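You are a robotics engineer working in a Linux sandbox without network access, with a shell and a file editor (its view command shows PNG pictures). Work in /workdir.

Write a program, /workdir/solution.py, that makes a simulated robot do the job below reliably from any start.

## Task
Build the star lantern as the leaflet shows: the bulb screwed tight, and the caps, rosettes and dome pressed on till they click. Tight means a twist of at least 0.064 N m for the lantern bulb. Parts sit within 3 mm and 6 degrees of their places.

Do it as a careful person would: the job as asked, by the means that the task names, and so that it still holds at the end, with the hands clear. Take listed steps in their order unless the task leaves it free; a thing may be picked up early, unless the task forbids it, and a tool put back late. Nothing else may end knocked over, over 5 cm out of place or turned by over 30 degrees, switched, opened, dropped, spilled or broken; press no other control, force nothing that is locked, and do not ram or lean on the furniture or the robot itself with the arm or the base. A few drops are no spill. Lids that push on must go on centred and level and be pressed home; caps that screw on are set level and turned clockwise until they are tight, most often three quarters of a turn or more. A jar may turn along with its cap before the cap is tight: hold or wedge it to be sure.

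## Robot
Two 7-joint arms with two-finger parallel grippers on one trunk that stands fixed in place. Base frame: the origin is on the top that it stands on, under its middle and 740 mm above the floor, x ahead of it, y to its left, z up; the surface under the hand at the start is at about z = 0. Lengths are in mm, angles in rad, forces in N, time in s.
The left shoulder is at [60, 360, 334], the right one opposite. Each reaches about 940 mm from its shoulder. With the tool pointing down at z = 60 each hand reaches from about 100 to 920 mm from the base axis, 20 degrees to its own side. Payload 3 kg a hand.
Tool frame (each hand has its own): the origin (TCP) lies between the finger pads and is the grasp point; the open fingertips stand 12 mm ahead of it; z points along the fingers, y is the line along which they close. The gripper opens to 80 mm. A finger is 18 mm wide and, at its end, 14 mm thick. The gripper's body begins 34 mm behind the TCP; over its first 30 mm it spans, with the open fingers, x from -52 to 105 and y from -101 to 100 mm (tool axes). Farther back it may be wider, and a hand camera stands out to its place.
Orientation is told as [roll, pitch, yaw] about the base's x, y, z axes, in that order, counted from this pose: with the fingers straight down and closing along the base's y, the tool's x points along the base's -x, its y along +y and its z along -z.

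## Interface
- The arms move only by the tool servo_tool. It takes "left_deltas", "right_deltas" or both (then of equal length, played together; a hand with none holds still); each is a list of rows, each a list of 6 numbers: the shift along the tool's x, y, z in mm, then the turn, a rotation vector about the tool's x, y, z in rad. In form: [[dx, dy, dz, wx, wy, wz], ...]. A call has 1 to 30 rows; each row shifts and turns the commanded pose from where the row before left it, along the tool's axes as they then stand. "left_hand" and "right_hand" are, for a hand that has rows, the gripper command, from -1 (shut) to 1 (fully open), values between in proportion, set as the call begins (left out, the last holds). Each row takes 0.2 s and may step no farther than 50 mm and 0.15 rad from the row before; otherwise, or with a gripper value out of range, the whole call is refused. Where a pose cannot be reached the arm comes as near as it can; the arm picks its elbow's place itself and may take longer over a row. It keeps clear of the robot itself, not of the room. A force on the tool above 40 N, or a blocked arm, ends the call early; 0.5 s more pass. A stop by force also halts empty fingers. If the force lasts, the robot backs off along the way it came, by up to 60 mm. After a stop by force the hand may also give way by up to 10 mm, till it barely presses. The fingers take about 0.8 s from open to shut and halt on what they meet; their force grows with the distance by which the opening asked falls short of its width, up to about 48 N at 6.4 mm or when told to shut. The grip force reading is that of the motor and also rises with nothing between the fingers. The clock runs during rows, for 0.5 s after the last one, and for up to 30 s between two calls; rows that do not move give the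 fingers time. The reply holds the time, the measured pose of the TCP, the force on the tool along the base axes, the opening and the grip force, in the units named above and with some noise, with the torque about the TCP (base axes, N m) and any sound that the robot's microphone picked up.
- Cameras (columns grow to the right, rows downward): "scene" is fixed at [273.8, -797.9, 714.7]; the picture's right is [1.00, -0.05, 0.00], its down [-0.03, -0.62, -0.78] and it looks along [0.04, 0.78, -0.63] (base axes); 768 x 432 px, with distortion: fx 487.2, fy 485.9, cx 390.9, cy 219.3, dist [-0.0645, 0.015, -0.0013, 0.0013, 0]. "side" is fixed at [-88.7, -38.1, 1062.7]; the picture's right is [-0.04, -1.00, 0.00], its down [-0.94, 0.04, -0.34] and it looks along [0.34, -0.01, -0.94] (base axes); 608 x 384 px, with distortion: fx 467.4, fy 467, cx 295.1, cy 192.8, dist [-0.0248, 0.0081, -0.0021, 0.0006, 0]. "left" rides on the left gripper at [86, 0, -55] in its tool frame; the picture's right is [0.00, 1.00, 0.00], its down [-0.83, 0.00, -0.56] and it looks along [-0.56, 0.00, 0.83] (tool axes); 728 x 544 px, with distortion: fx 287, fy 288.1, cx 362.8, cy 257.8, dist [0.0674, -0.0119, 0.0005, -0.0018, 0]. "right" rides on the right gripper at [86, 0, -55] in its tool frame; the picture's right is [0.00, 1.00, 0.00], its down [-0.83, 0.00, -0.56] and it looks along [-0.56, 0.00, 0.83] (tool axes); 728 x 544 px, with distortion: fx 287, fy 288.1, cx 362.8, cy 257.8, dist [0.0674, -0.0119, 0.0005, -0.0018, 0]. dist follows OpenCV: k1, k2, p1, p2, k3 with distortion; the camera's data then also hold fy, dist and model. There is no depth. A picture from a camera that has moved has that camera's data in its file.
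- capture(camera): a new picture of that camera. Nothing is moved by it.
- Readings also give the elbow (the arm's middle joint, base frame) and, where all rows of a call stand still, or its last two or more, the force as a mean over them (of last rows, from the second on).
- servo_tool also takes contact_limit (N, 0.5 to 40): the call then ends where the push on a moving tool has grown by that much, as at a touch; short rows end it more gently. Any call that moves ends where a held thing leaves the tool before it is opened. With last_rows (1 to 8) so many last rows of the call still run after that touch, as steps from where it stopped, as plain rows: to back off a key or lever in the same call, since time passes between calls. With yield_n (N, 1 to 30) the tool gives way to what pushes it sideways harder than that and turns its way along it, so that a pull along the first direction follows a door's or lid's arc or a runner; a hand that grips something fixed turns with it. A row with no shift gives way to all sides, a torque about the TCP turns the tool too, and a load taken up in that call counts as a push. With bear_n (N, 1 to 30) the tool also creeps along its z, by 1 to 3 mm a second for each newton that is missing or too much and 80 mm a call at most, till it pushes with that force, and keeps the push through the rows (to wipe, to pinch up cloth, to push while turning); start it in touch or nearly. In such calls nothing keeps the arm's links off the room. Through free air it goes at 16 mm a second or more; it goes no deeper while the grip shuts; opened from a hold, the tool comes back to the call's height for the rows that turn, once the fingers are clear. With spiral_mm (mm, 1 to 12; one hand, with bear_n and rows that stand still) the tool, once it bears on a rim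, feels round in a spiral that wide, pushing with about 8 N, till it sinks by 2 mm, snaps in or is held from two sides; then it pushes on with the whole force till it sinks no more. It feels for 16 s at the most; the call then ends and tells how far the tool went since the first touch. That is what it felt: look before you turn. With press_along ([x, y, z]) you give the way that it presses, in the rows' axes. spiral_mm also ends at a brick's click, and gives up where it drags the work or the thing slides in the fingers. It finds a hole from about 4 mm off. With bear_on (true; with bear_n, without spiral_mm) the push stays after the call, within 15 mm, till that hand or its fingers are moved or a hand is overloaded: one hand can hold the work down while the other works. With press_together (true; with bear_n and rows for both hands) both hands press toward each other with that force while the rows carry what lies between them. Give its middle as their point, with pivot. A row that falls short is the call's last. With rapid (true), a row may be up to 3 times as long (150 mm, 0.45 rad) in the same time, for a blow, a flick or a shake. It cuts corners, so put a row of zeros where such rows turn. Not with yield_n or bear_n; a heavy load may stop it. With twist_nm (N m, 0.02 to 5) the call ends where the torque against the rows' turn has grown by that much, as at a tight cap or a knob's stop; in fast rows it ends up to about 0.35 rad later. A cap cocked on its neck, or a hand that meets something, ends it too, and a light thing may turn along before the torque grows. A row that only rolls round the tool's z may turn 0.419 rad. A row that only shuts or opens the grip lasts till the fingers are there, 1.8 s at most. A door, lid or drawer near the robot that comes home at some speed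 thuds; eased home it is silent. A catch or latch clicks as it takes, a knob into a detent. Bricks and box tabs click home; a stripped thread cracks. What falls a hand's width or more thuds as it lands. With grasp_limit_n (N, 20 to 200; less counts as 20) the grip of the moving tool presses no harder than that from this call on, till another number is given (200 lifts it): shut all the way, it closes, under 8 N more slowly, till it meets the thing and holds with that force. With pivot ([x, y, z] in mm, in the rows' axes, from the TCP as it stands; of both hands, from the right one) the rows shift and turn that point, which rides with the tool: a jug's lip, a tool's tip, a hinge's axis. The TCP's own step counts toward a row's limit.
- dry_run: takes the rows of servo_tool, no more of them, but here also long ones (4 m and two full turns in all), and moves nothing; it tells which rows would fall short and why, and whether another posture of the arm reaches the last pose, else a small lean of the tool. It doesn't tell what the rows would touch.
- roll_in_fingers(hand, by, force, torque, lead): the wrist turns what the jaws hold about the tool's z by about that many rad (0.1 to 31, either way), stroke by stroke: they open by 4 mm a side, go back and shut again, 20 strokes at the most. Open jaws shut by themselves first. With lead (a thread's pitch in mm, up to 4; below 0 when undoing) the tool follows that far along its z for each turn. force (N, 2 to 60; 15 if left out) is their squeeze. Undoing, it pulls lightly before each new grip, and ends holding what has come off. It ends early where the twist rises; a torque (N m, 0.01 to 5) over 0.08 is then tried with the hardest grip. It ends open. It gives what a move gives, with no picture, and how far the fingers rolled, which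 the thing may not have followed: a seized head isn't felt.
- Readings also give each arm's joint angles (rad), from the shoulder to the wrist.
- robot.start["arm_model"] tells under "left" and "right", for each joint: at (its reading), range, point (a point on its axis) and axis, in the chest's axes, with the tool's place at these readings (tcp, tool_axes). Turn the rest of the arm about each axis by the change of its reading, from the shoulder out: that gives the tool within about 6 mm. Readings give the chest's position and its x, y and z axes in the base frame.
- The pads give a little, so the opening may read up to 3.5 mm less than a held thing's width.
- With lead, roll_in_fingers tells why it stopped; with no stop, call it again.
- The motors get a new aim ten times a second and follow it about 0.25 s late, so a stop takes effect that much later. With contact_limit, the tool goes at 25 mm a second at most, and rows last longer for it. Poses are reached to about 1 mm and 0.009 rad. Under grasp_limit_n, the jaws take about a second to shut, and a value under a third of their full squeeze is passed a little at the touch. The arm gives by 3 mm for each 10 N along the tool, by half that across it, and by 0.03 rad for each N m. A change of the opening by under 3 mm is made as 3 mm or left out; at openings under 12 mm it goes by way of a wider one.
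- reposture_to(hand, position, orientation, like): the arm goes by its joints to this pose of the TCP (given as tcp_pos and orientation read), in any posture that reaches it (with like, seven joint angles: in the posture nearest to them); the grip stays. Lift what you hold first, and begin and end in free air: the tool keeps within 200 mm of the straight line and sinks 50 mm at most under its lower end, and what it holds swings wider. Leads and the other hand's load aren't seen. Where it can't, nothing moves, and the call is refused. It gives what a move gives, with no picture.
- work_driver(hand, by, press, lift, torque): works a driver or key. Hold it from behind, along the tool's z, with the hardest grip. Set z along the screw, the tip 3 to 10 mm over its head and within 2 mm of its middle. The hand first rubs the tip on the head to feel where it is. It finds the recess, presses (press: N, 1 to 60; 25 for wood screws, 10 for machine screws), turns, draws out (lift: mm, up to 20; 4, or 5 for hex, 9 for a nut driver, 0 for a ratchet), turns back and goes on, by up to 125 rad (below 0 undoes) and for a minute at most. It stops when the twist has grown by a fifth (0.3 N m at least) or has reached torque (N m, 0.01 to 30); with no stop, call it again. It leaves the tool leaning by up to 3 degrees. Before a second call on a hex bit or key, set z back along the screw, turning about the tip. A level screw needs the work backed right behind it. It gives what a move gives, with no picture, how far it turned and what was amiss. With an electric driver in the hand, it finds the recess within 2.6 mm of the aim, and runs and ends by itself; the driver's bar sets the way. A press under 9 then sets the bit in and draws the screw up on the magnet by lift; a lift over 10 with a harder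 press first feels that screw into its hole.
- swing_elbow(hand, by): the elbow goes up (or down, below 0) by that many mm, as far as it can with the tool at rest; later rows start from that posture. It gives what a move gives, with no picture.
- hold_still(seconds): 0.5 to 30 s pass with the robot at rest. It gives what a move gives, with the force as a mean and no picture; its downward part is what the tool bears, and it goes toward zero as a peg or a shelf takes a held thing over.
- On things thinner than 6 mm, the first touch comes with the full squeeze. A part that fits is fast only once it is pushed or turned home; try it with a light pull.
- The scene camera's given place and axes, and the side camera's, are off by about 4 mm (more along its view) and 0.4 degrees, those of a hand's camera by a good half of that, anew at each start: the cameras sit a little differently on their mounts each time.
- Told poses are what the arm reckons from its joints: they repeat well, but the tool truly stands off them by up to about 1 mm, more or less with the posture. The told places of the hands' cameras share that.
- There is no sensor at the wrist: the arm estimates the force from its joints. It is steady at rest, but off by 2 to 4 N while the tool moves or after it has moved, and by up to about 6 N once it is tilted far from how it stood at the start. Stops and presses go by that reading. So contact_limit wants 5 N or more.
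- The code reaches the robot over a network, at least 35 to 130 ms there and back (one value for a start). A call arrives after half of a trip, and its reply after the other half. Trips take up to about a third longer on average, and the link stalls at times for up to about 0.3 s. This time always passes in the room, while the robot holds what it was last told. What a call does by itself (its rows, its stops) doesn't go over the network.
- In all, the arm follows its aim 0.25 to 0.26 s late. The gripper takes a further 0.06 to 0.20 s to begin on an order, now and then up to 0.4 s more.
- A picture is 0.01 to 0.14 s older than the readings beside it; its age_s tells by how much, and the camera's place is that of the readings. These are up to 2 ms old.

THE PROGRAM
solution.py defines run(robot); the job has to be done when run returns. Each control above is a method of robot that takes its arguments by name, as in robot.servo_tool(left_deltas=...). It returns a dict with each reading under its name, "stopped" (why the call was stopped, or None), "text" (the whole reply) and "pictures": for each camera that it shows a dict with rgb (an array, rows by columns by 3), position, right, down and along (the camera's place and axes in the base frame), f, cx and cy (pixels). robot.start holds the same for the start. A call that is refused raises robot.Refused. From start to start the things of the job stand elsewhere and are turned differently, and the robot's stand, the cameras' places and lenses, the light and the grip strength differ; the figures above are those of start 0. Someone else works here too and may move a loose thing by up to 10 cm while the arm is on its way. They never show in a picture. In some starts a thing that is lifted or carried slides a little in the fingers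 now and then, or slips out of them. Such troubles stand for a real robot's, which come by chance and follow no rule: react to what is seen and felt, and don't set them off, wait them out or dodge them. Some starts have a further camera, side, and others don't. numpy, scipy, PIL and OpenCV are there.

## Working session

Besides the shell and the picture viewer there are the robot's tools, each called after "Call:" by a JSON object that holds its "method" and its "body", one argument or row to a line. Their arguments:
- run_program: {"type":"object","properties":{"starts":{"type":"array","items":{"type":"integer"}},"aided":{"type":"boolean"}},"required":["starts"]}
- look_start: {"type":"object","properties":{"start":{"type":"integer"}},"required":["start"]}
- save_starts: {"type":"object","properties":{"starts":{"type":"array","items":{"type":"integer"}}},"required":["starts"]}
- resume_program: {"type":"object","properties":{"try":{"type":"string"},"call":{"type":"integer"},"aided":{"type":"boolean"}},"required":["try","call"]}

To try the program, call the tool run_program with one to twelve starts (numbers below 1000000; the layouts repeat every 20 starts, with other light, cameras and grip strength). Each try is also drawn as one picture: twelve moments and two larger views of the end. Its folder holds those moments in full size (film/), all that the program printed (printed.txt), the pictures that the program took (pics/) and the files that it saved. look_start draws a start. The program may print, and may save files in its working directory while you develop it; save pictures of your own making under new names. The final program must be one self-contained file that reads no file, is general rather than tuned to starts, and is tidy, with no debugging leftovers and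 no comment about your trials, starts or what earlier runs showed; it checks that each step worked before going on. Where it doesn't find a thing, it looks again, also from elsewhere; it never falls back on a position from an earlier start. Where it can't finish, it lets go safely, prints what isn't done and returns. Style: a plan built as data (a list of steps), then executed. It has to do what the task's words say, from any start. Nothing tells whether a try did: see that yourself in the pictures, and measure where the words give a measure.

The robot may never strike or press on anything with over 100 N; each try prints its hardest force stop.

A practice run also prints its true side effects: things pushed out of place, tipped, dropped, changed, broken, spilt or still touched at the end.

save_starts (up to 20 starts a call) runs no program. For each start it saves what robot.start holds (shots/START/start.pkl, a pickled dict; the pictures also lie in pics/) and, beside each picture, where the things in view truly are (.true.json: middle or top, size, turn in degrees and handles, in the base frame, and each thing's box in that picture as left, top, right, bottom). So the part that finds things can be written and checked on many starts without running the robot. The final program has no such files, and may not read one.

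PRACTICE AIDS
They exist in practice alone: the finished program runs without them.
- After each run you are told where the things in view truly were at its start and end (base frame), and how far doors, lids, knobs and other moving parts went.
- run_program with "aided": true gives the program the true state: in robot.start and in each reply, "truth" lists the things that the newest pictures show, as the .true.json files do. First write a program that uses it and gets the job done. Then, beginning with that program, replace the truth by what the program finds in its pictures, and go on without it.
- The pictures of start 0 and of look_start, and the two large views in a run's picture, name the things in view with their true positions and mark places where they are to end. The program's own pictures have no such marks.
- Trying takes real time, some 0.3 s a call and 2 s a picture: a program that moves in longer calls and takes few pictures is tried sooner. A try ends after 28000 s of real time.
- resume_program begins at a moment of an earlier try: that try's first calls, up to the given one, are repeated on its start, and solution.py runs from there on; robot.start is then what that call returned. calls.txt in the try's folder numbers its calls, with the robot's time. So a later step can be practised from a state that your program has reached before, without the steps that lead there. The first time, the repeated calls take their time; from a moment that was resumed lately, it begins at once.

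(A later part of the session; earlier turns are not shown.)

View /workdir/tmp/m_side_0.png

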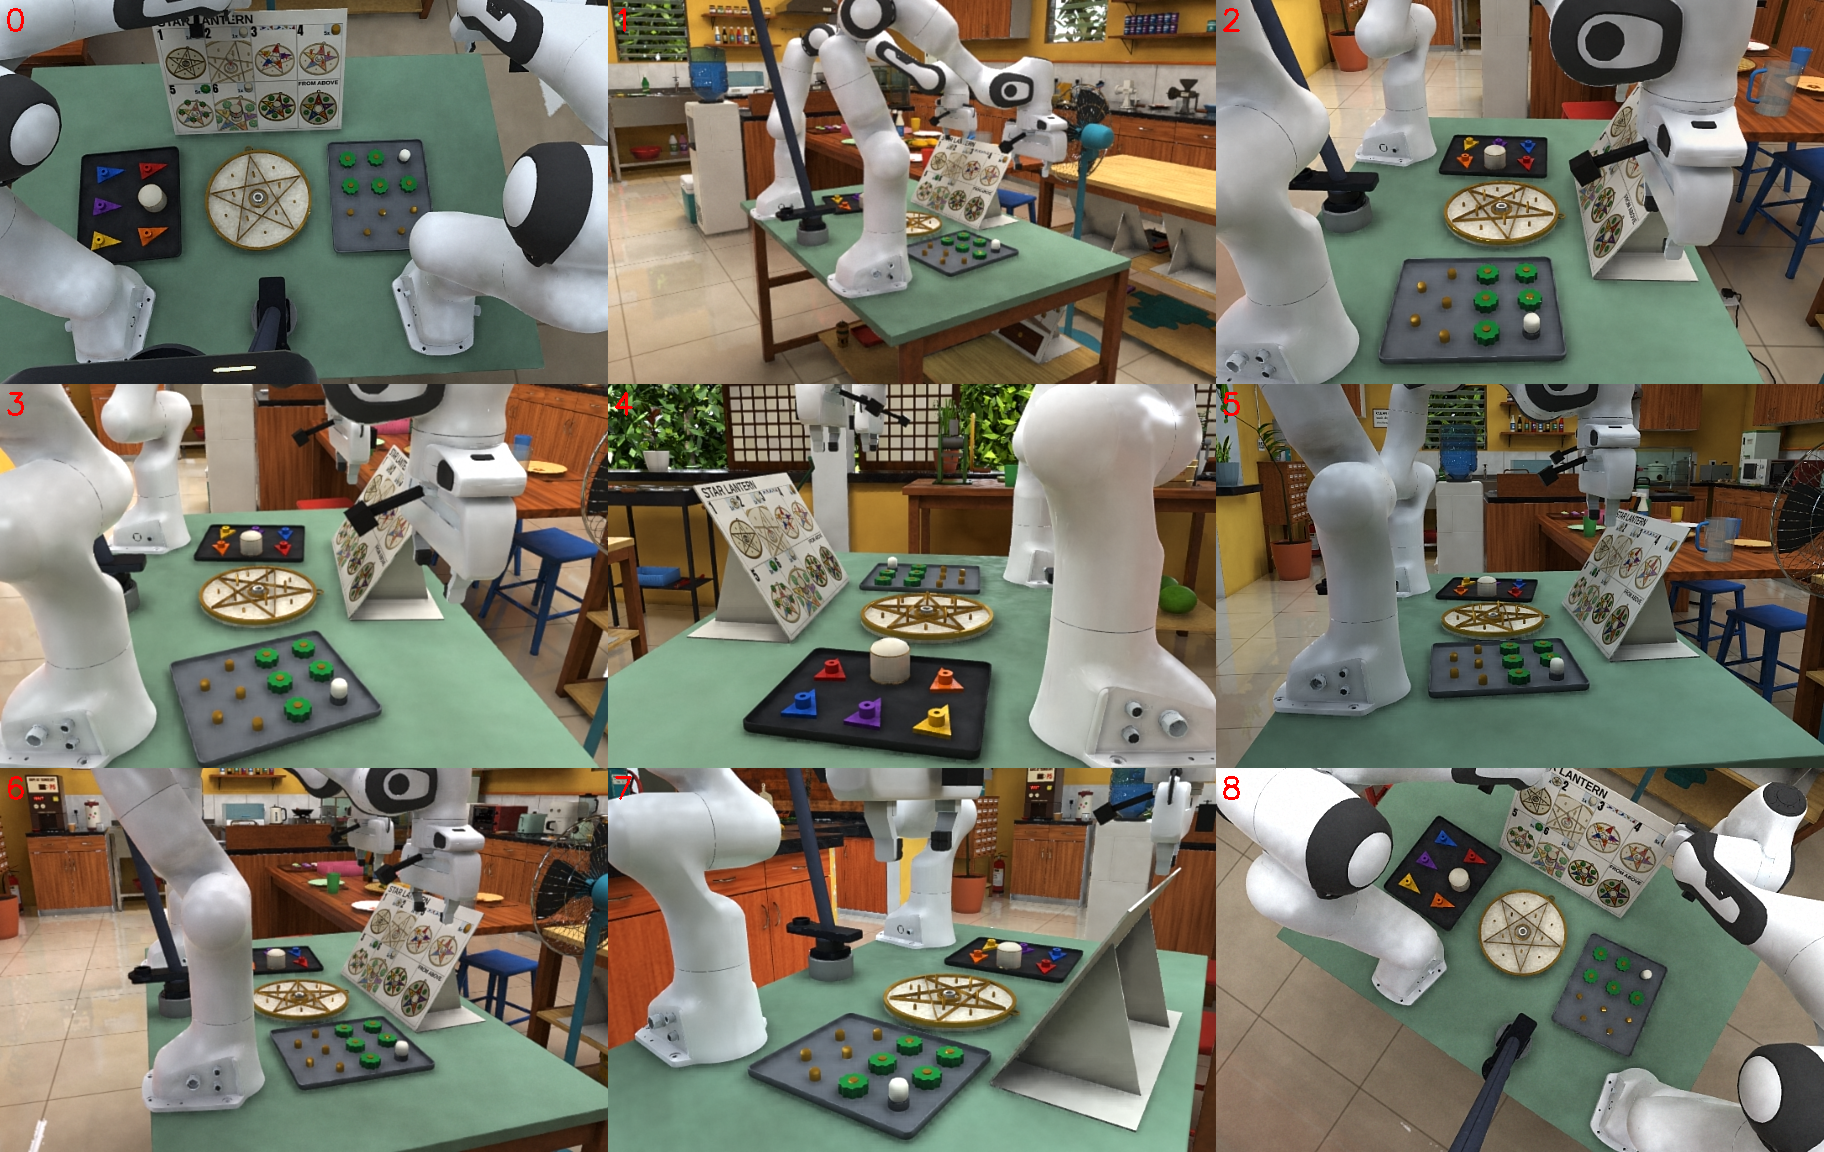

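View /workdir/tmp/m_left_0.png

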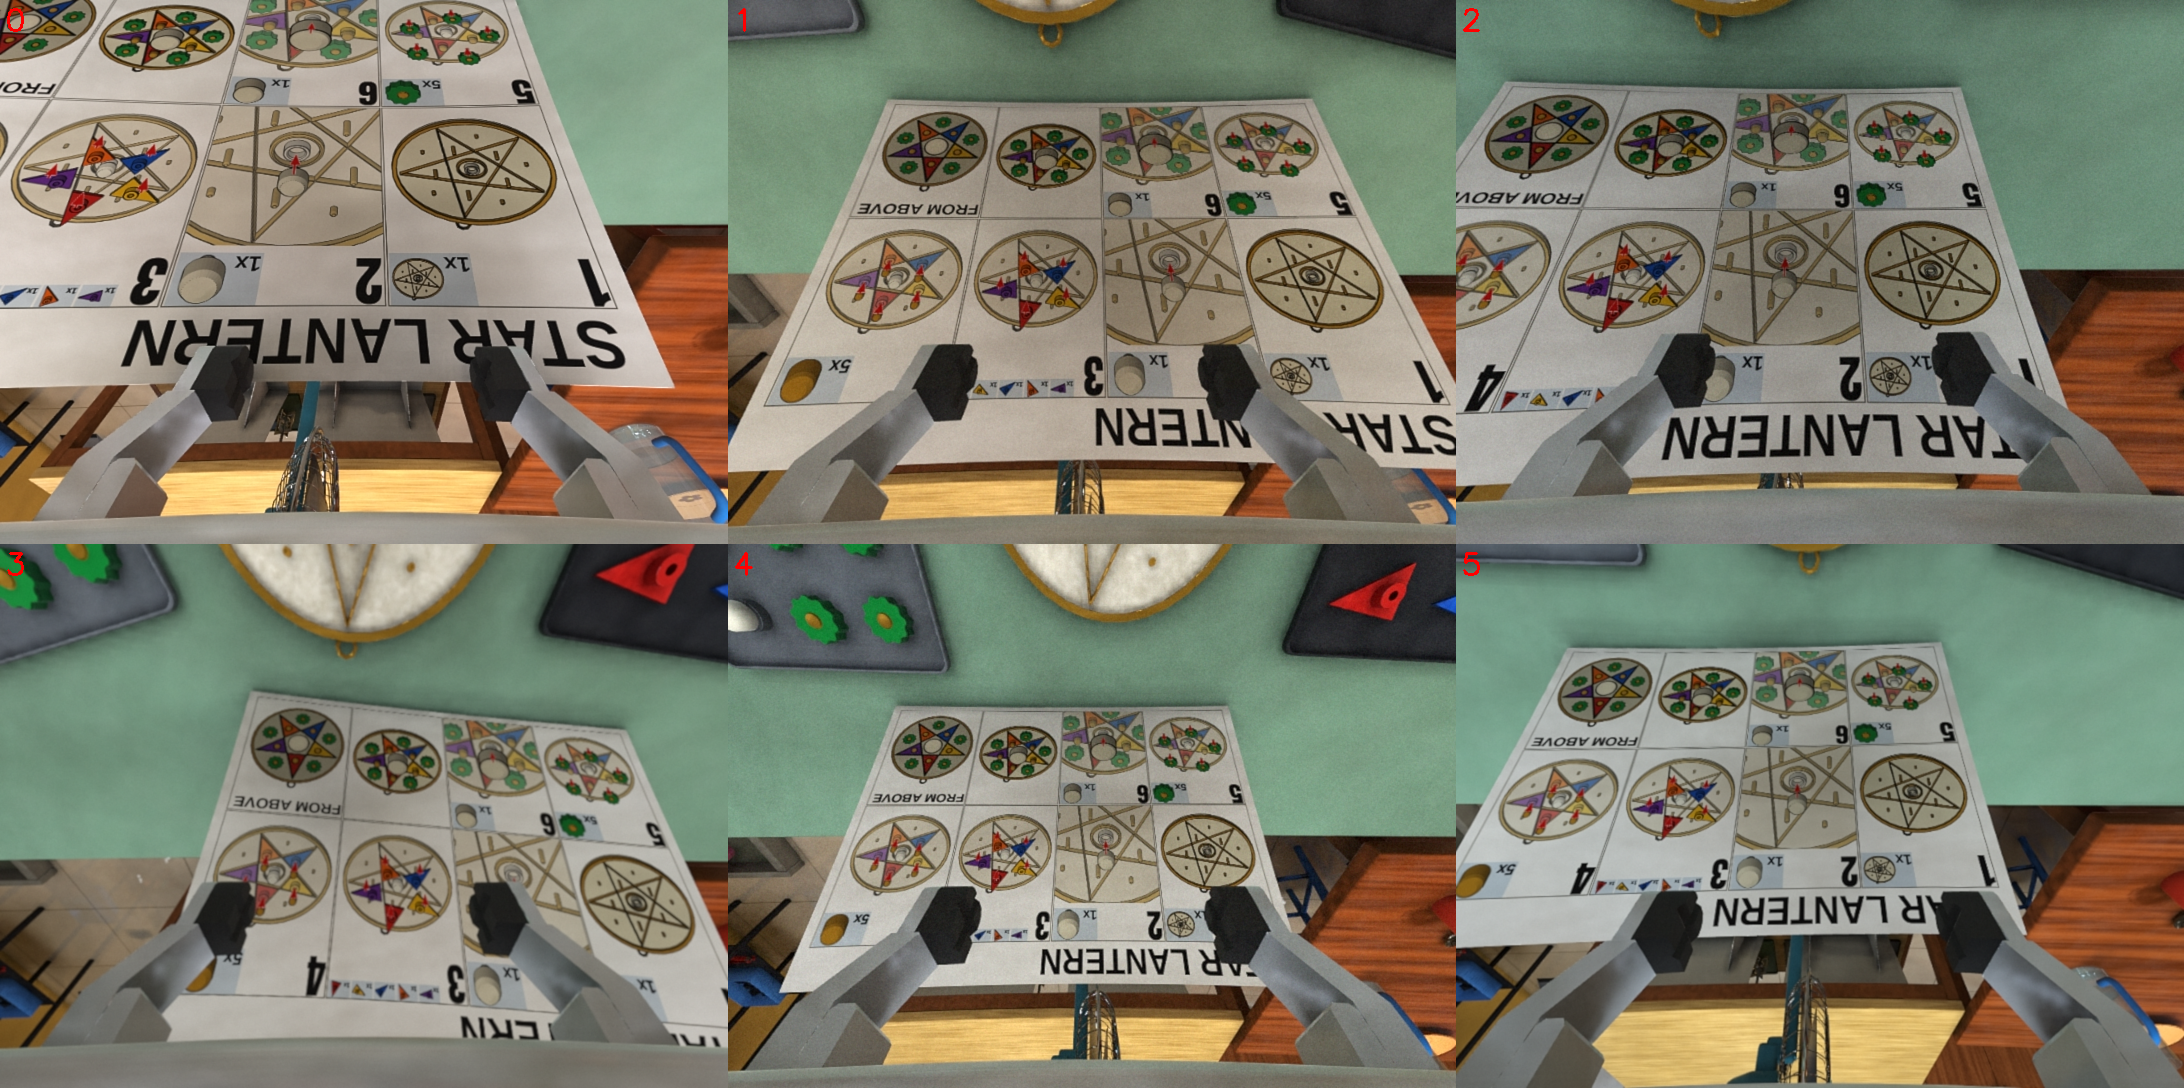

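```bash
cd /workdir; python3 - <<'E'
import cv2,numpy as np
ims=[]
for s in range(6,20):
    im=cv2.imread(f'shots/{s}/pics/000_left.png')
    im=cv2.rotate(im,cv2.ROTATE_180)[100:]
    cv2.putText(im,str(s),(5,30),0,1,(0,0,255),2)
    ims.append(im)
ims.append(ims[0]*0)
cv2.imwrite('tmp/a.png',np.vstack([np.hstack(ims[r:r+3]) for r in range(0,15,3)]))
im=cv2.imread('shots/1/pics/000_left.png');im=cv2.rotate(im,cv2.ROTATE_180)[60:460]
cv2.imwrite('tmp/b.png',cv2.resize(im,None,fx=2.6,fy=2.6,interpolation=cv2.INTER_CUBIC))
E
```

```text
(no output)
```

View /workdir/tmp/a.png

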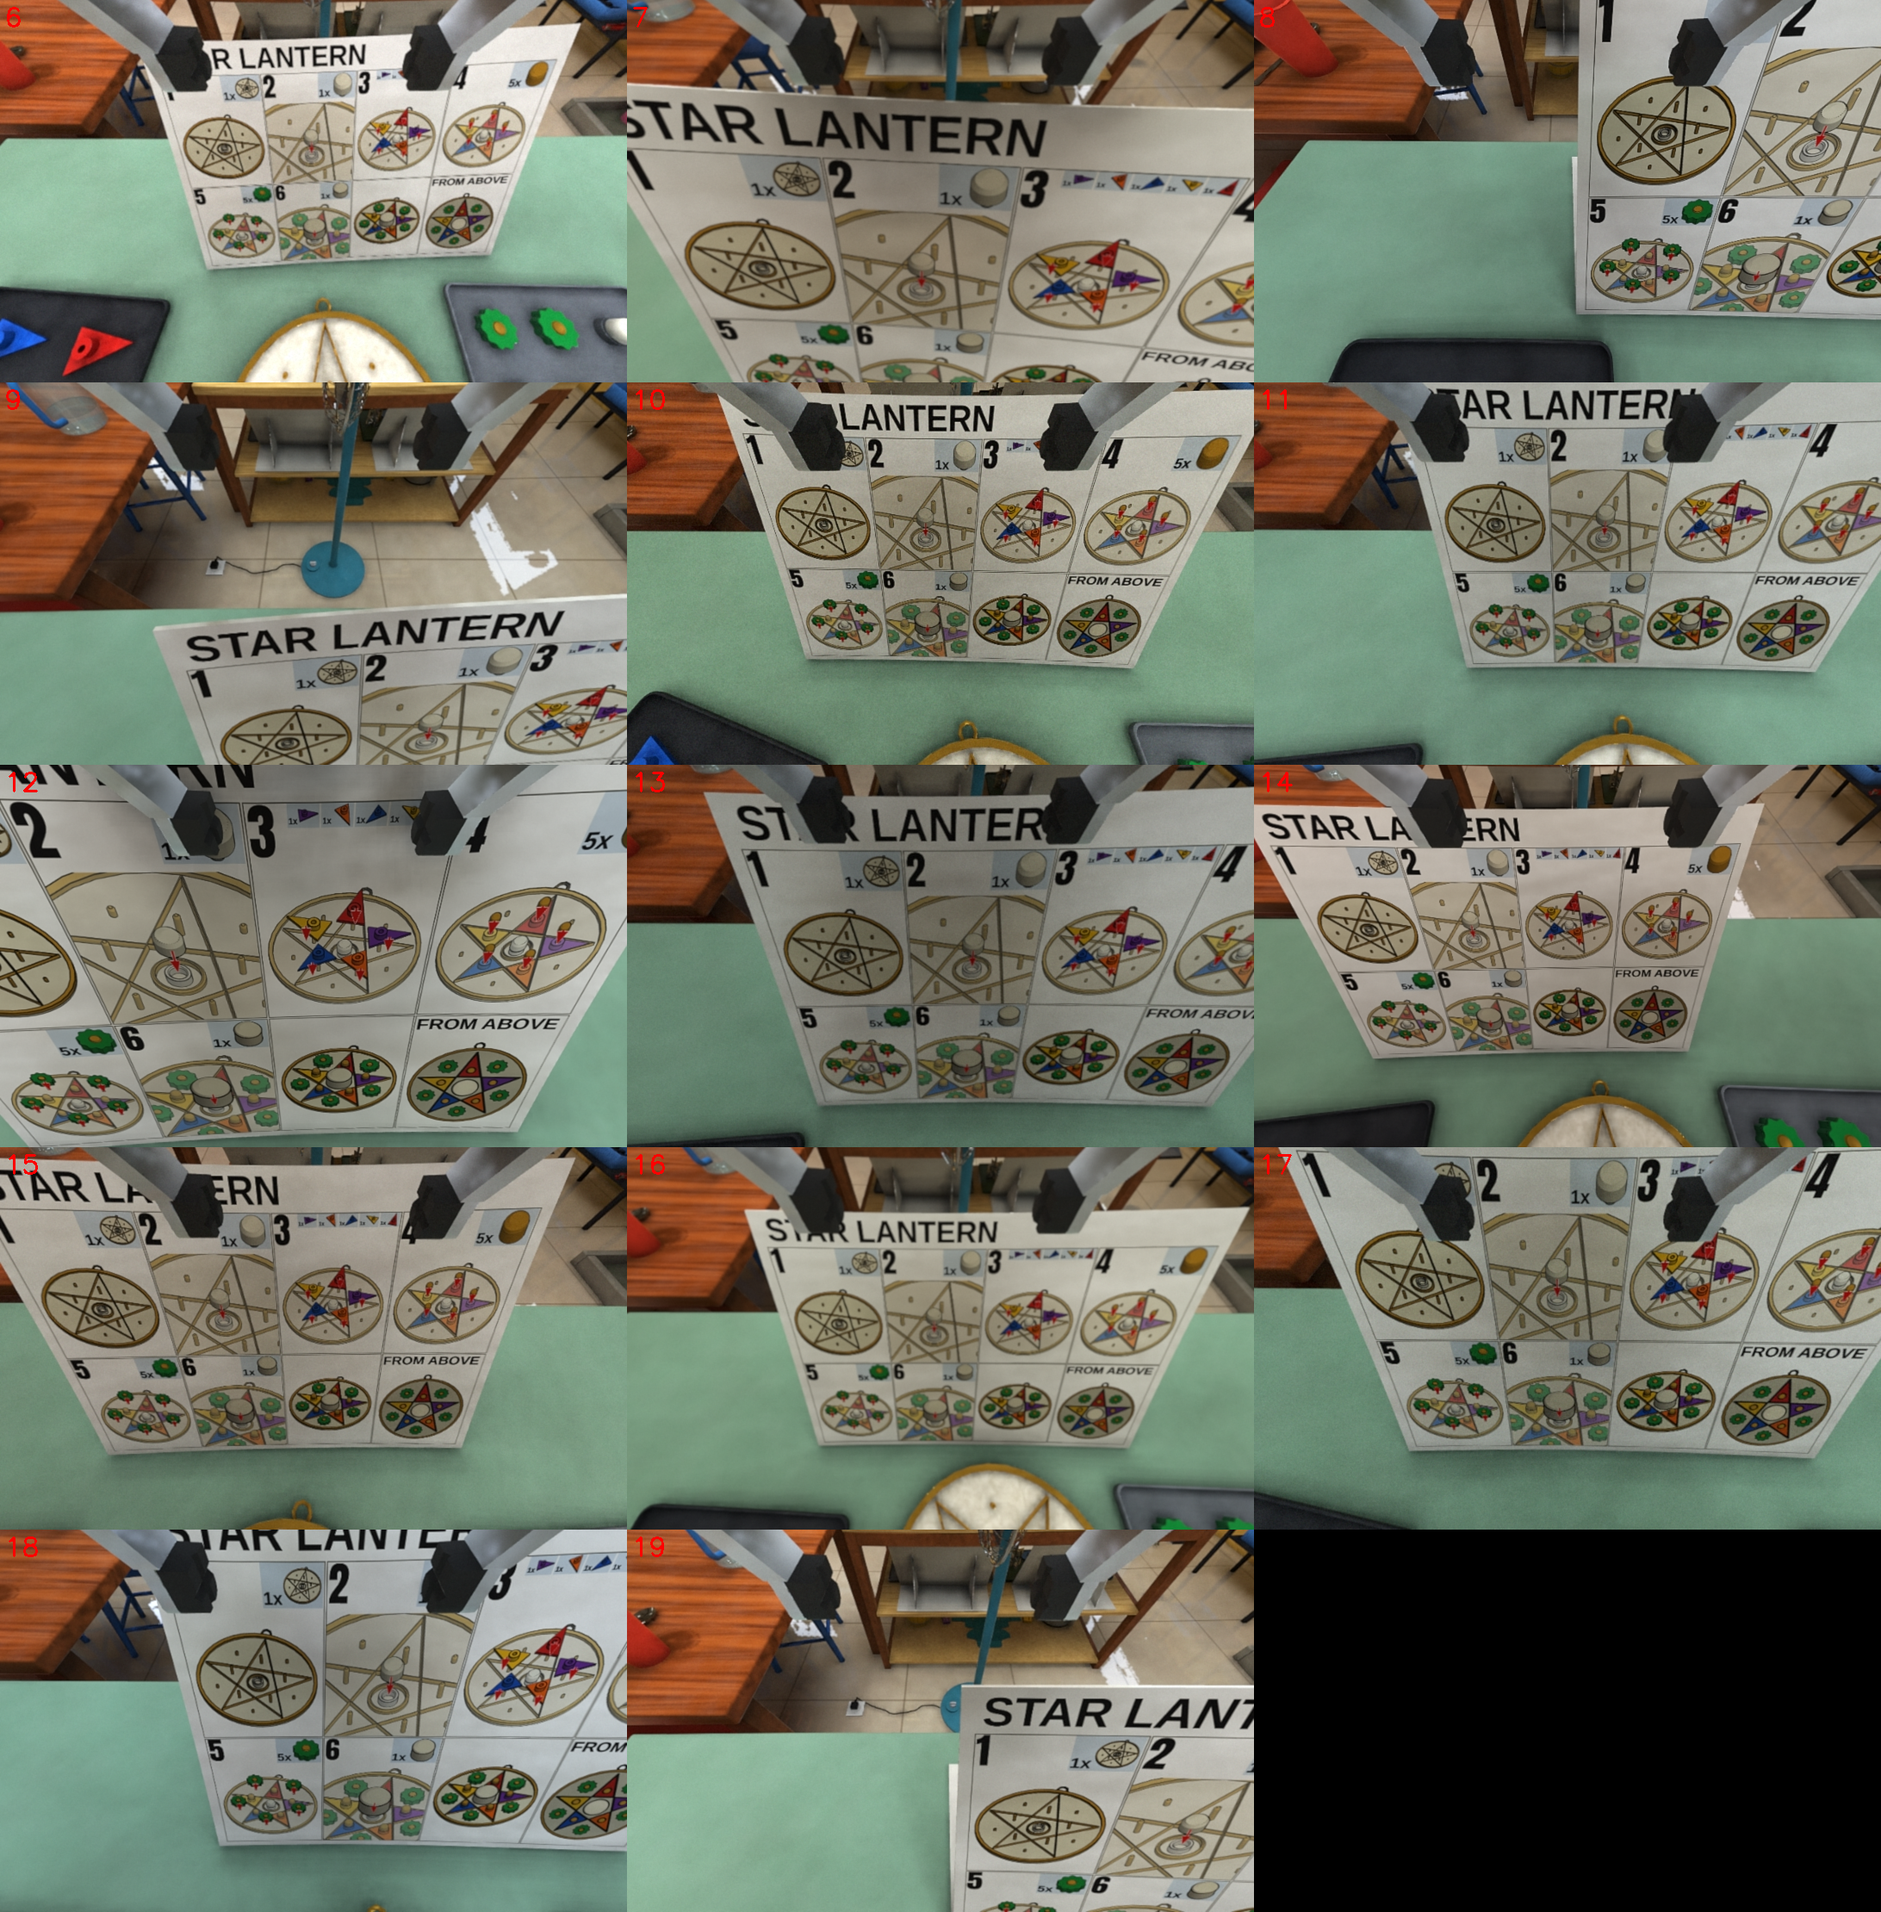

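View /workdir/tmp/b.png

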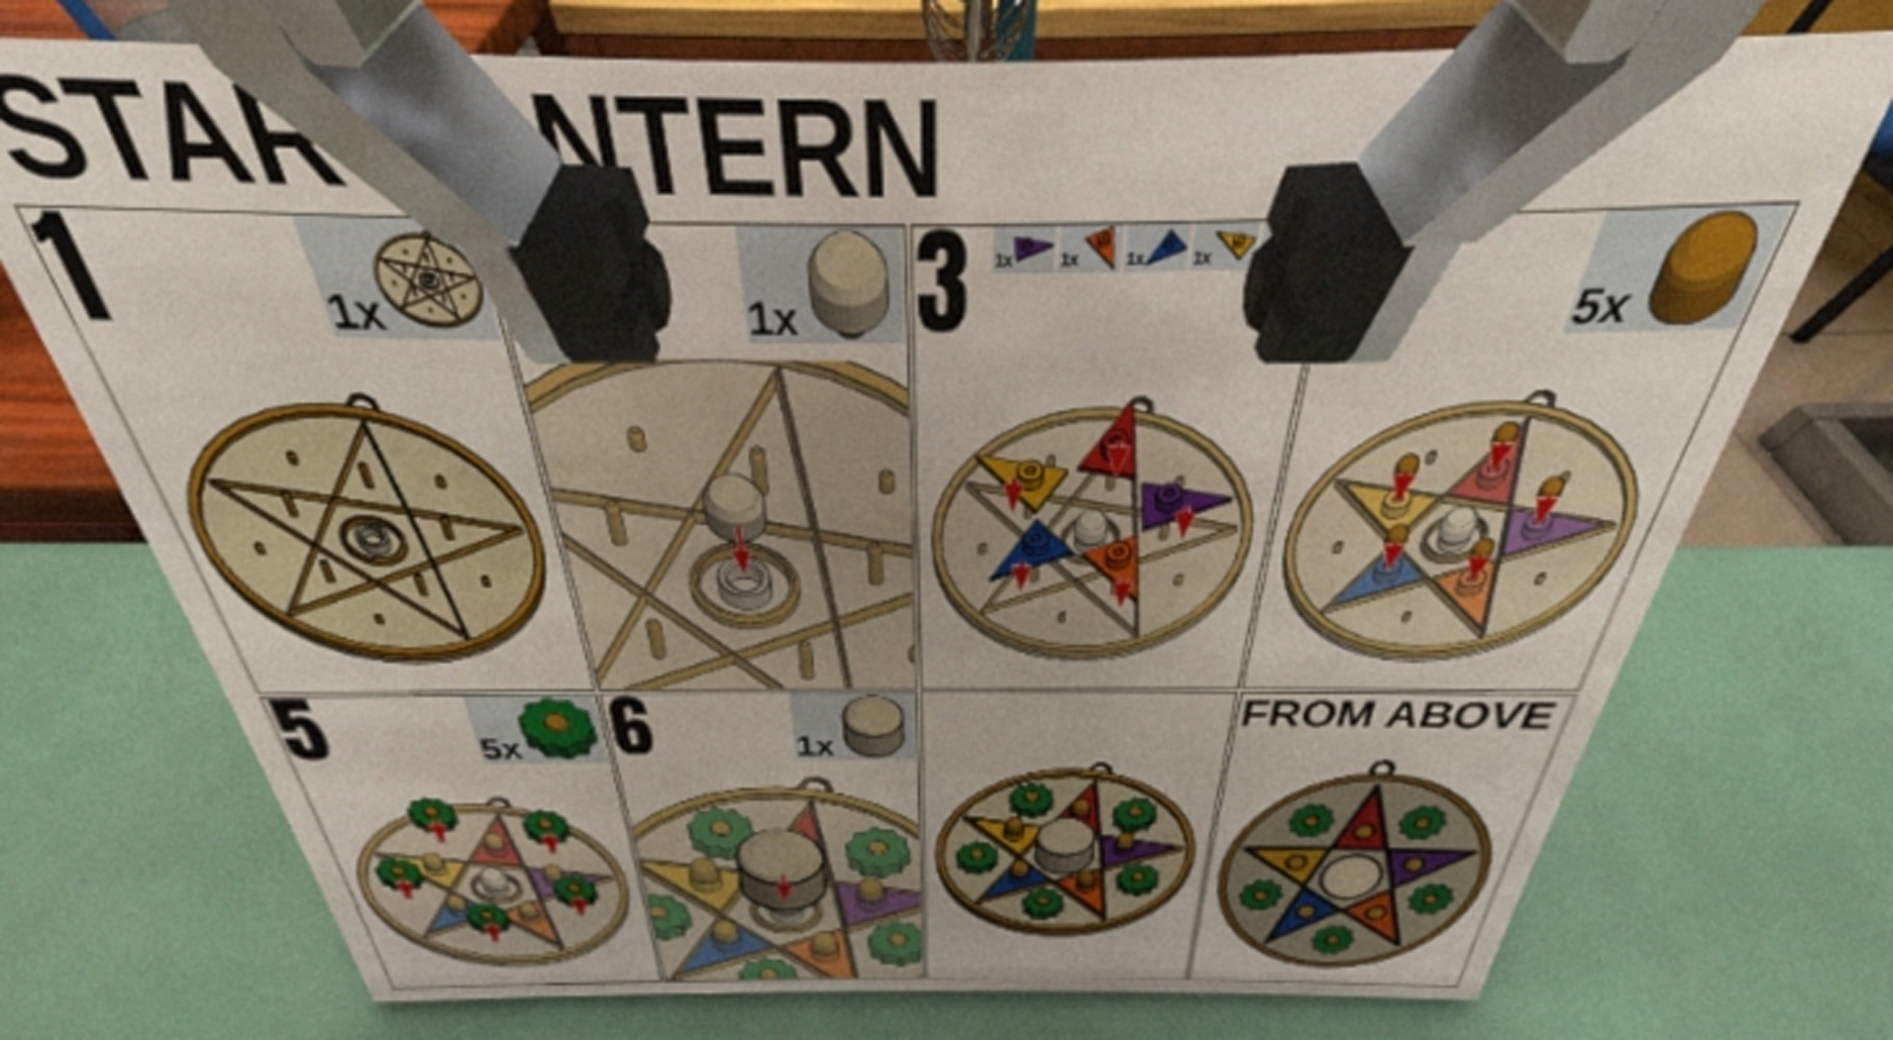

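```bash
cd /workdir
cat > solution.py <<'E'
import numpy as np, pickle, os, time
from scipy.spatial.transform import Rotation as Rot
R0=np.diag([-1.,1,-1])
def RM(o): return Rot.from_euler('xyz',o).as_matrix()@R0
class Arm:
    def __init__(s,robot,side):
        s.r=robot; s.side=side; s.upd(robot.start)
    def upd(s,rep):
        s.rep=rep; s.p=np.array(rep[s.side+'_tcp_pos']); s.R=RM(rep[s.side+'_orientation'])
    def go(s,p,o=(0,0,0),step=40,hand=None,**kw):
        R=RM(o); d=np.array(p)-s.p; w=Rot.from_matrix(s.R.T@R).as_rotvec()
        n=int(max(1,np.ceil(np.linalg.norm(d)/step),np.ceil(np.linalg.norm(w)/.14)))
        rows=[];Rc=s.R
        for i in range(n):
            rows.append(list(Rc.T@d/n)+list(w/n)); Rc=Rc@Rot.from_rotvec(w/n).as_matrix()
        a={s.side+'_deltas':[[float(x) for x in r] for r in rows]}
        if hand is not None: a[s.side+'_hand']=hand
        rep=s.r.servo_tool(**a,**kw); s.upd(rep)
        print(s.side,p,o,'->',s.p,rep[s.side+'_orientation'],rep['stopped'],list(rep.get('pictures',{})),rep['time'])
        return rep
def run(robot):
    print(os.getcwd(),os.listdir('.'))
    print([a for a in dir(robot) if not a.startswith('_')])
    T=robot.start['truth']; print(T)
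    things=T['things'] if isinstance(T,dict) else T
    c=np.array(things[0]['centre'])
    L=Arm(robot,'left');R=Arm(robot,'right')
    log=[]
    def cap(a):
        r=robot.capture(camera=a.side); log.append(r)
        if len(log)==1: print(r['text'],r.keys())
    L.go([L.p[0],L.p[1],350]); print(L.rep['text'])
    L.go([c[0]+50,c[1],300]);cap(L)
    L.go([c[0]+40,c[1],150]);cap(L)
    L.go([c[0],c[1],80]);cap(L)
    L.go([c[0],c[1],80],(0,0,-1.2));cap(L)
    L.go([c[0]+80,c[1],130],(0,0.55,0));cap(L)
    L.go([c[0]+40,c[1],150])
    L.go([330,340,200]);cap(L)
    L.go([368,286,60]);cap(L)
    L.go([368,286,120])
    L.go([290,280,100]);cap(L)
    L.go([330,340,300])
    R.go([330,-260,300]);cap(R)
    R.go([330,-260,150]);cap(R)
    R.go([370,-330,70]);cap(R)
    R.go([235,-260,50]);cap(R)
    R.go([300,-260,50]);cap(R)
    R.go([300,-260,300])
    pickle.dump(log,open('log.pkl','wb'))
E
```

```text
(no output)
```

Call:
{"method": "run_program", "body": {
  "starts": [0],
  "aided": true
}}

```text
start 0: the program ran to its end; ended at 37 s after 31 calls; force stops 0; side effects: none; picture: runs/002_start0/film.png
truly, at the start (base frame, mm): lantern frame middle [285.0, 33.0, 22.0], turned -80.0 degrees; red star point middle [368.0, 286.0, 14.0], turned -76.0 degrees; yellow star point middle [186.0, 384.0, 14.0], turned -94.0 degrees; blue star point middle [359.0, 391.0, 14.0], turned -81.0 degrees; orange star point middle [204.0, 275.0, 14.0], turned -72.0 degrees; purple star point middle [272.0, 390.0, 14.0], turned -91.0 degrees; brass cap middle [235.0, -185.0, 13.0], turned -90.0 degrees; brass cap middle [185.0, -220.0, 13.0], turned -90.0 degrees; brass cap middle [232.0, -260.0, 13.0], turned -90.0 degrees; brass cap middle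 [185.0, -300.0, 13.0], turned -90.0 degrees; brass cap middle [235.0, -335.0, 13.0], turned -90.0 degrees; green rosette middle [370.0, -188.0, 14.0], turned -90.0 degrees; green rosette middle [372.0, -258.0, 14.0], turned -73.0 degrees; green rosette middle [300.0, -190.0, 14.0], turned -56.0 degrees; green rosette middle [298.0, -260.0, 14.0], turned -39.0 degrees; green rosette middle [300.0, -330.0, 14.0], turned -22.0 degrees
truly, at the end (base frame, mm): lantern frame middle [285.0, 33.0, 22.0], turned -80.0 degrees; red star point middle [368.0, 286.0, 14.0], turned -76.0 degrees; yellow star point middle [186.0, 384.0, 14.0], turned -94.0 degrees; blue star point middle [359.0, 391.0, 14.0], turned -81.0 degrees; orange star point middle [204.0, 275.0, 14.0], turned -72.0 degrees; purple star point middle [272.0, 390.0, 14.0], turned -91.0 degrees; brass cap middle [235.0, -185.0, 13.0], turned -90.0 degrees; brass cap middle [185.0, -220.0, 13.0], turned -90.0 degrees; brass cap middle [232.0, -260.0, 13.0], turned -90.0 degrees; brass cap middle [185.0, -300.0, 13.0], turned -90.0 degrees; brass cap middle [235.0, -335.0, 13.0], turned -90.0 degrees; green rosette middle [370.0, -188.0, 14.0], turned -90.0 degrees; green rosette middle [372.0, -258.0, 14.0], turned -73.0 degrees; green rosette middle [300.0, -190.0, 14.0], turned -56.0 degrees; green rosette middle [298.0, -260.0, 14.0], turned -39.0 degrees; green rosette middle [300.0, -330.0, 14.0], turned -22.0 degrees
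p_pos: [589.5, 119.1, 349.8]
left_orientation: [0.0, 0.0, 0.0]
left_ft_force: [0.3, 2.0, -0.6]
left_ft_torque: [0.04, -0.27, -0.11]
left_gripper_width: 80.0
left_finger_force: 0.1
left_joint angles: [0.361, 0.089, 0.068, 1.911, -0.007, 1.141, 0.431]
left_elbow: [161.1, 316.0, 641.1]
right_tcp_pos: [470.6, -450.7, 310.8]
right_orientation: [0.0, 0.0, 0.002]
right_ft_force: [0.1, -0.1, 0.0]
right_ft_torque: [-0.02, -0.01, 0.06]
right_gripper_width: 80.0
right_finger_force: 0.0
right_joint angles: [-0.215, -0.36, -0.002, 2.51, -0.002, 0.993, -0.216]
right_elbow: [27.1, -353.0, 659.0]
left joints allow a turn about the tool's z of: [4.014, -1.571]
chest position: [-0.0, -0.1, 334.0]
chest axes: [[1.0, 0.0, 0.0], [0.0, 1.0, 0.0], [0.0, 0.0, 1.0]]
left [np.float64(335.0), np.float64(33.0), 300] (0, 0, 0) -> [334.9  33.2 299.7] [0.0, -0.002, 0.002] None [] 3.2
taken dict_keys(['stopped', 'text', 'taken', 'truth', 'pictures'])
left [np.float64(325.0), np.float64(33.0), 150] (0, 0, 0) -> [325.1  33.  150.6] [0.0, 0.0, 0.0] None [] 4.8
left [np.float64(285.0), np.float64(33.0), 80] (0, 0, 0) -> [284.9  32.9  79.9] [0.0, -0.002, 0.002] None [] 6.2
left [np.float64(285.0), np.float64(33.0), 80] (0, 0, -1.2) -> [285.3  33.   79.9] [-0.005, 0.002, -1.204] None [] 8.9
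left [np.float64(365.0), np.float64(33.0), 130] (0, 0.55, 0) -> [364.9  33.2 131.1] [0.003, 0.548, 0.005] None [] 11.7
left [np.float64(325.0), np.float64(33.0), 150] (0, 0, 0) -> [324.7  33.4 149.1] [-0.005, -0.002, 0.0] None [] 13.3
left [330, 340, 200] (0, 0, 0) -> [330.8 340.  200.9] [-0.004, 0.002, -0.003] None [] 15.8
left [368, 286, 60] (0, 0, 0) -> [368.5 286.3  59.5] [0.009, -0.002, 0.0] None [] 18.4
left [368, 286, 120] (0, 0, 0) -> [368.6 286.2 120.7] [-0.002, 0.002, 0.0] None [] 20.4
left [290, 280, 100] (0, 0, 0) -> [304.7 281.2 103.4] [0.0, 0.002, 0.0] None [] 22.0
left [330, 340, 300] (0, 0, 0) -> [305.9 282.1 106.9] [0.0, 0.002, 0.0] None [] 23.0
right [330, -260, 300] (0, 0, 0) -> [ 329.6 -259.7  300.2] [-0.003, -0.002, 0.0] None [] 24.8
right [330, -260, 150] (0, 0, 0) -> [ 330.  -259.4  149.7] [0.0, 0.004, 0.0] None [] 26.6
right [370, -330, 70] (0, 0, 0) -> [ 370.  -329.8   70. ] [-0.002, 0.0, 0.002] None [] 28.4
right [235, -260, 50] (0, 0, 0) -> [ 280.3 -282.6   55.8] [0.003, 0.0, -0.003] None [] 33.0
right [300, -260, 50] (0, 0, 0) -> [ 299.8 -260.1   49.3] [0.002, 0.0, -0.003] None [] 34.0
right [300, -260, 300] (0, 0, 0) -> [ 299.3 -260.3  300.6] [0.004, -0.002, 0.005] None [] 36.8
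```

```bash
cd /workdir; ls -R runs/002_start0 | head -70; head -c 600 runs/002_start0/printed.txt; cat runs/002_start0/calls.txt | cut -c1-200 | head -40
```

```text
runs/002_start0:
calls.txt
film
film.png
log.pkl
pics
printed.txt
solution.py

runs/002_start0/film:
00_0s.png
01_6s.png
02_6s.png
03_12s.png
04_12s.png
05_18s.png
06_18s.png
07_25s.png
08_25s.png
09_33s.png
10_33s.png
11_37s.png

runs/002_start0/pics:
000_left.json
000_left.png
000_right.json
000_right.png
000_scene.json
000_scene.png
000_side.json
000_side.png
003_left.json
003_left.png
005_left.json
005_left.png
008_left.json
008_left.png
010_left.json
010_left.png
013_left.json
013_left.png
016_left.json
016_left.png
019_left.json
019_left.png
022_left.json
022_left.png
026_right.json
026_right.png
028_right.json
028_right.png
030_right.json
030_right.png
033_right.json
033_right.png
035_right.json
035_right.png
/workdir/runs/002_start0 ['.link', 'solution.py', 'printed.txt', 'pics']
['Refused', 'start']
[{'name': 'lantern frame', 'centre': [285.0, 33.0, 22.0], 'size': [252.0, 269.0, 43.0], 'yaw': -80.0, 'tilt': 0, 'foot_top_z': [0.0, 43.0]}, {'name': 'red star point', 'centre': [368.0, 286.0, 14.0], 'size': [68.0, 46.0, 20.0], 'yaw': -76.0, 'tilt': 0, 'foot_top_z': [4.0, 24.0]}, {'name': 'yellow star point', 'centre': [186.0, 384.0, 14.0], 'size': [68.0, 46.0, 20.0], 'yaw': -94.0, 'tilt': 0, 'foot_top_z': [4.0, 24.0]}, {'name': 'blue star point', 'centre': [359.0, 391.0, 14.0], 'size': [68.0, 46.0, 21 1.0 s servo_tool
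2 3.2 s servo_tool
3 3.3 s capture
4 4.8 s servo_tool
5 4.9 s capture
6 6.2 s servo_tool
7 6.3 s capture
8 8.9 s servo_tool
9 9.1 s capture
10 11.7 s servo_tool
11 11.8 s capture
12 13.3 s servo_tool
13 15.8 s servo_tool
14 16.0 s capture
15 18.4 s servo_tool
16 18.5 s capture
17 20.4 s servo_tool
18 22.0 s servo_tool
19 22.1 s capture
20 23.0 s servo_tool
21 24.8 s servo_tool
22 25.0 s capture
23 26.6 s servo_tool
24 26.7 s capture
25 28.4 s servo_tool
26 28.5 s capture
27 33.0 s servo_tool
28 33.2 s capture
29 34.0 s servo_tool
30 34.1 s capture
31 36.8 s servo_tool
```

View /workdir/runs/002_start0/film.png

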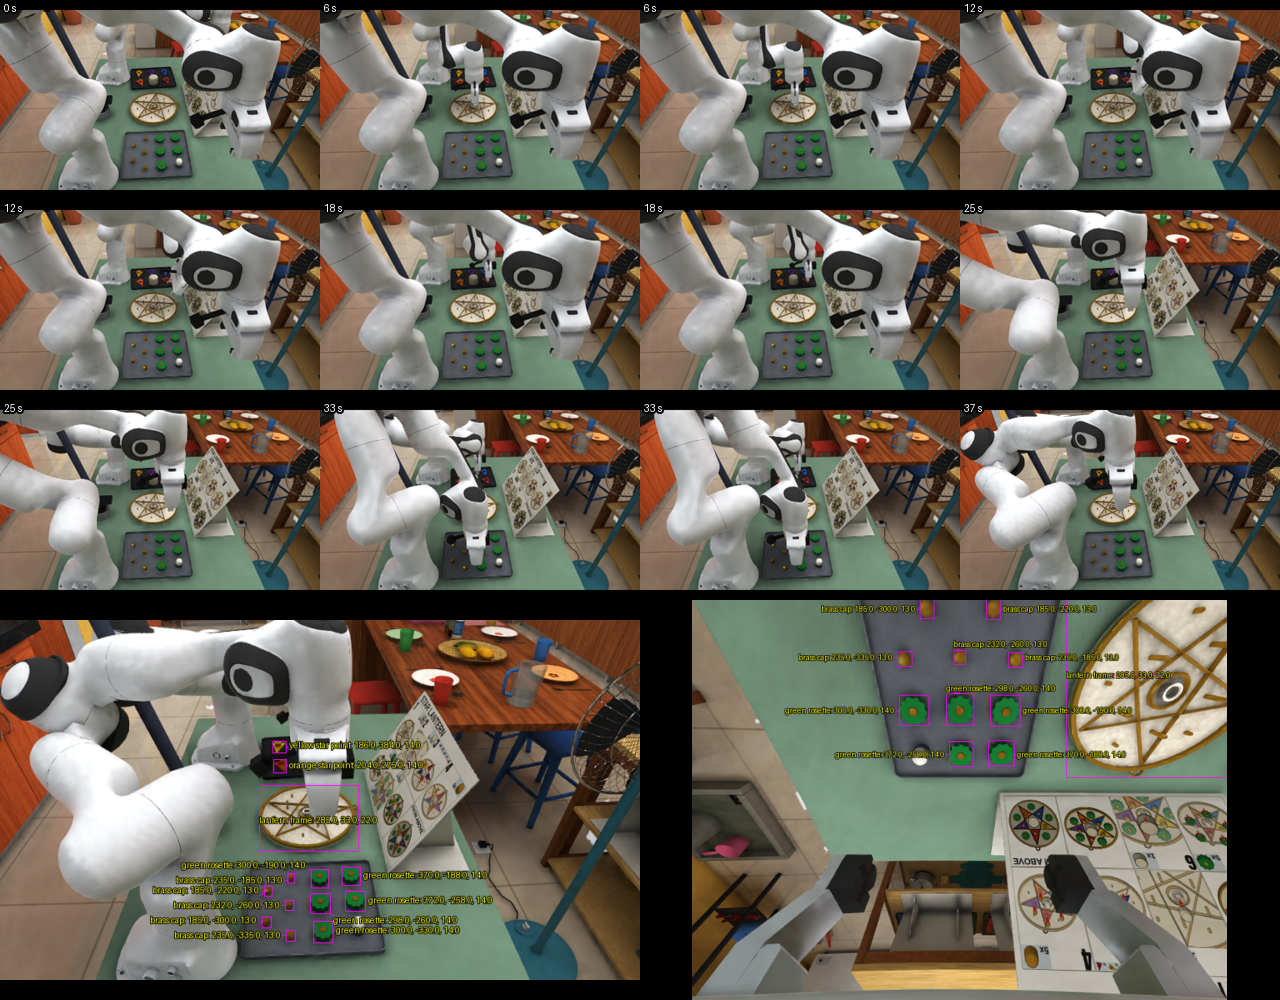

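```bash
cd /workdir; cat > tmp/mt.py <<'E'
import sys,cv2,numpy as np
# usage: mt.py out cols scale files...
out,cols,sc=sys.argv[1],int(sys.argv[2]),float(sys.argv[3]); ims=[]
for f in sys.argv[4:]:
    im=cv2.imread(f); im=cv2.resize(im,None,fx=sc,fy=sc,interpolation=cv2.INTER_CUBIC if sc>1 else cv2.INTER_AREA)
    cv2.putText(im,f.split('/')[-1][:-4],(5,18),0,.55,(0,0,255),2); ims.append(im)
h=max(i.shape[0] for i in ims);w=max(i.shape[1] for i in ims)
ims=[cv2.copyMakeBorder(i,0,h-i.shape[0],0,w-i.shape[1],0) for i in ims]
while len(ims)%cols: ims.append(ims[0]*0)
cv2.imwrite(out,np.vstack([np.hstack(ims[r:r+cols]) for r in range(0,len(ims),cols)]))
E
P=runs/002_start0/pics; python3 tmp/mt.py tmp/a.png 2 1.25 $P/005_left.png $P/008_left.png $P/010_left.png $P/013_left.png;  python3 tmp/mt.py tmp/b.png 3 .9 $P/016_left.png $P/019_left.png $P/022_left.png $P/030_right.png $P/033_right.png $P/035_right.png
```

```text
(no output)
```

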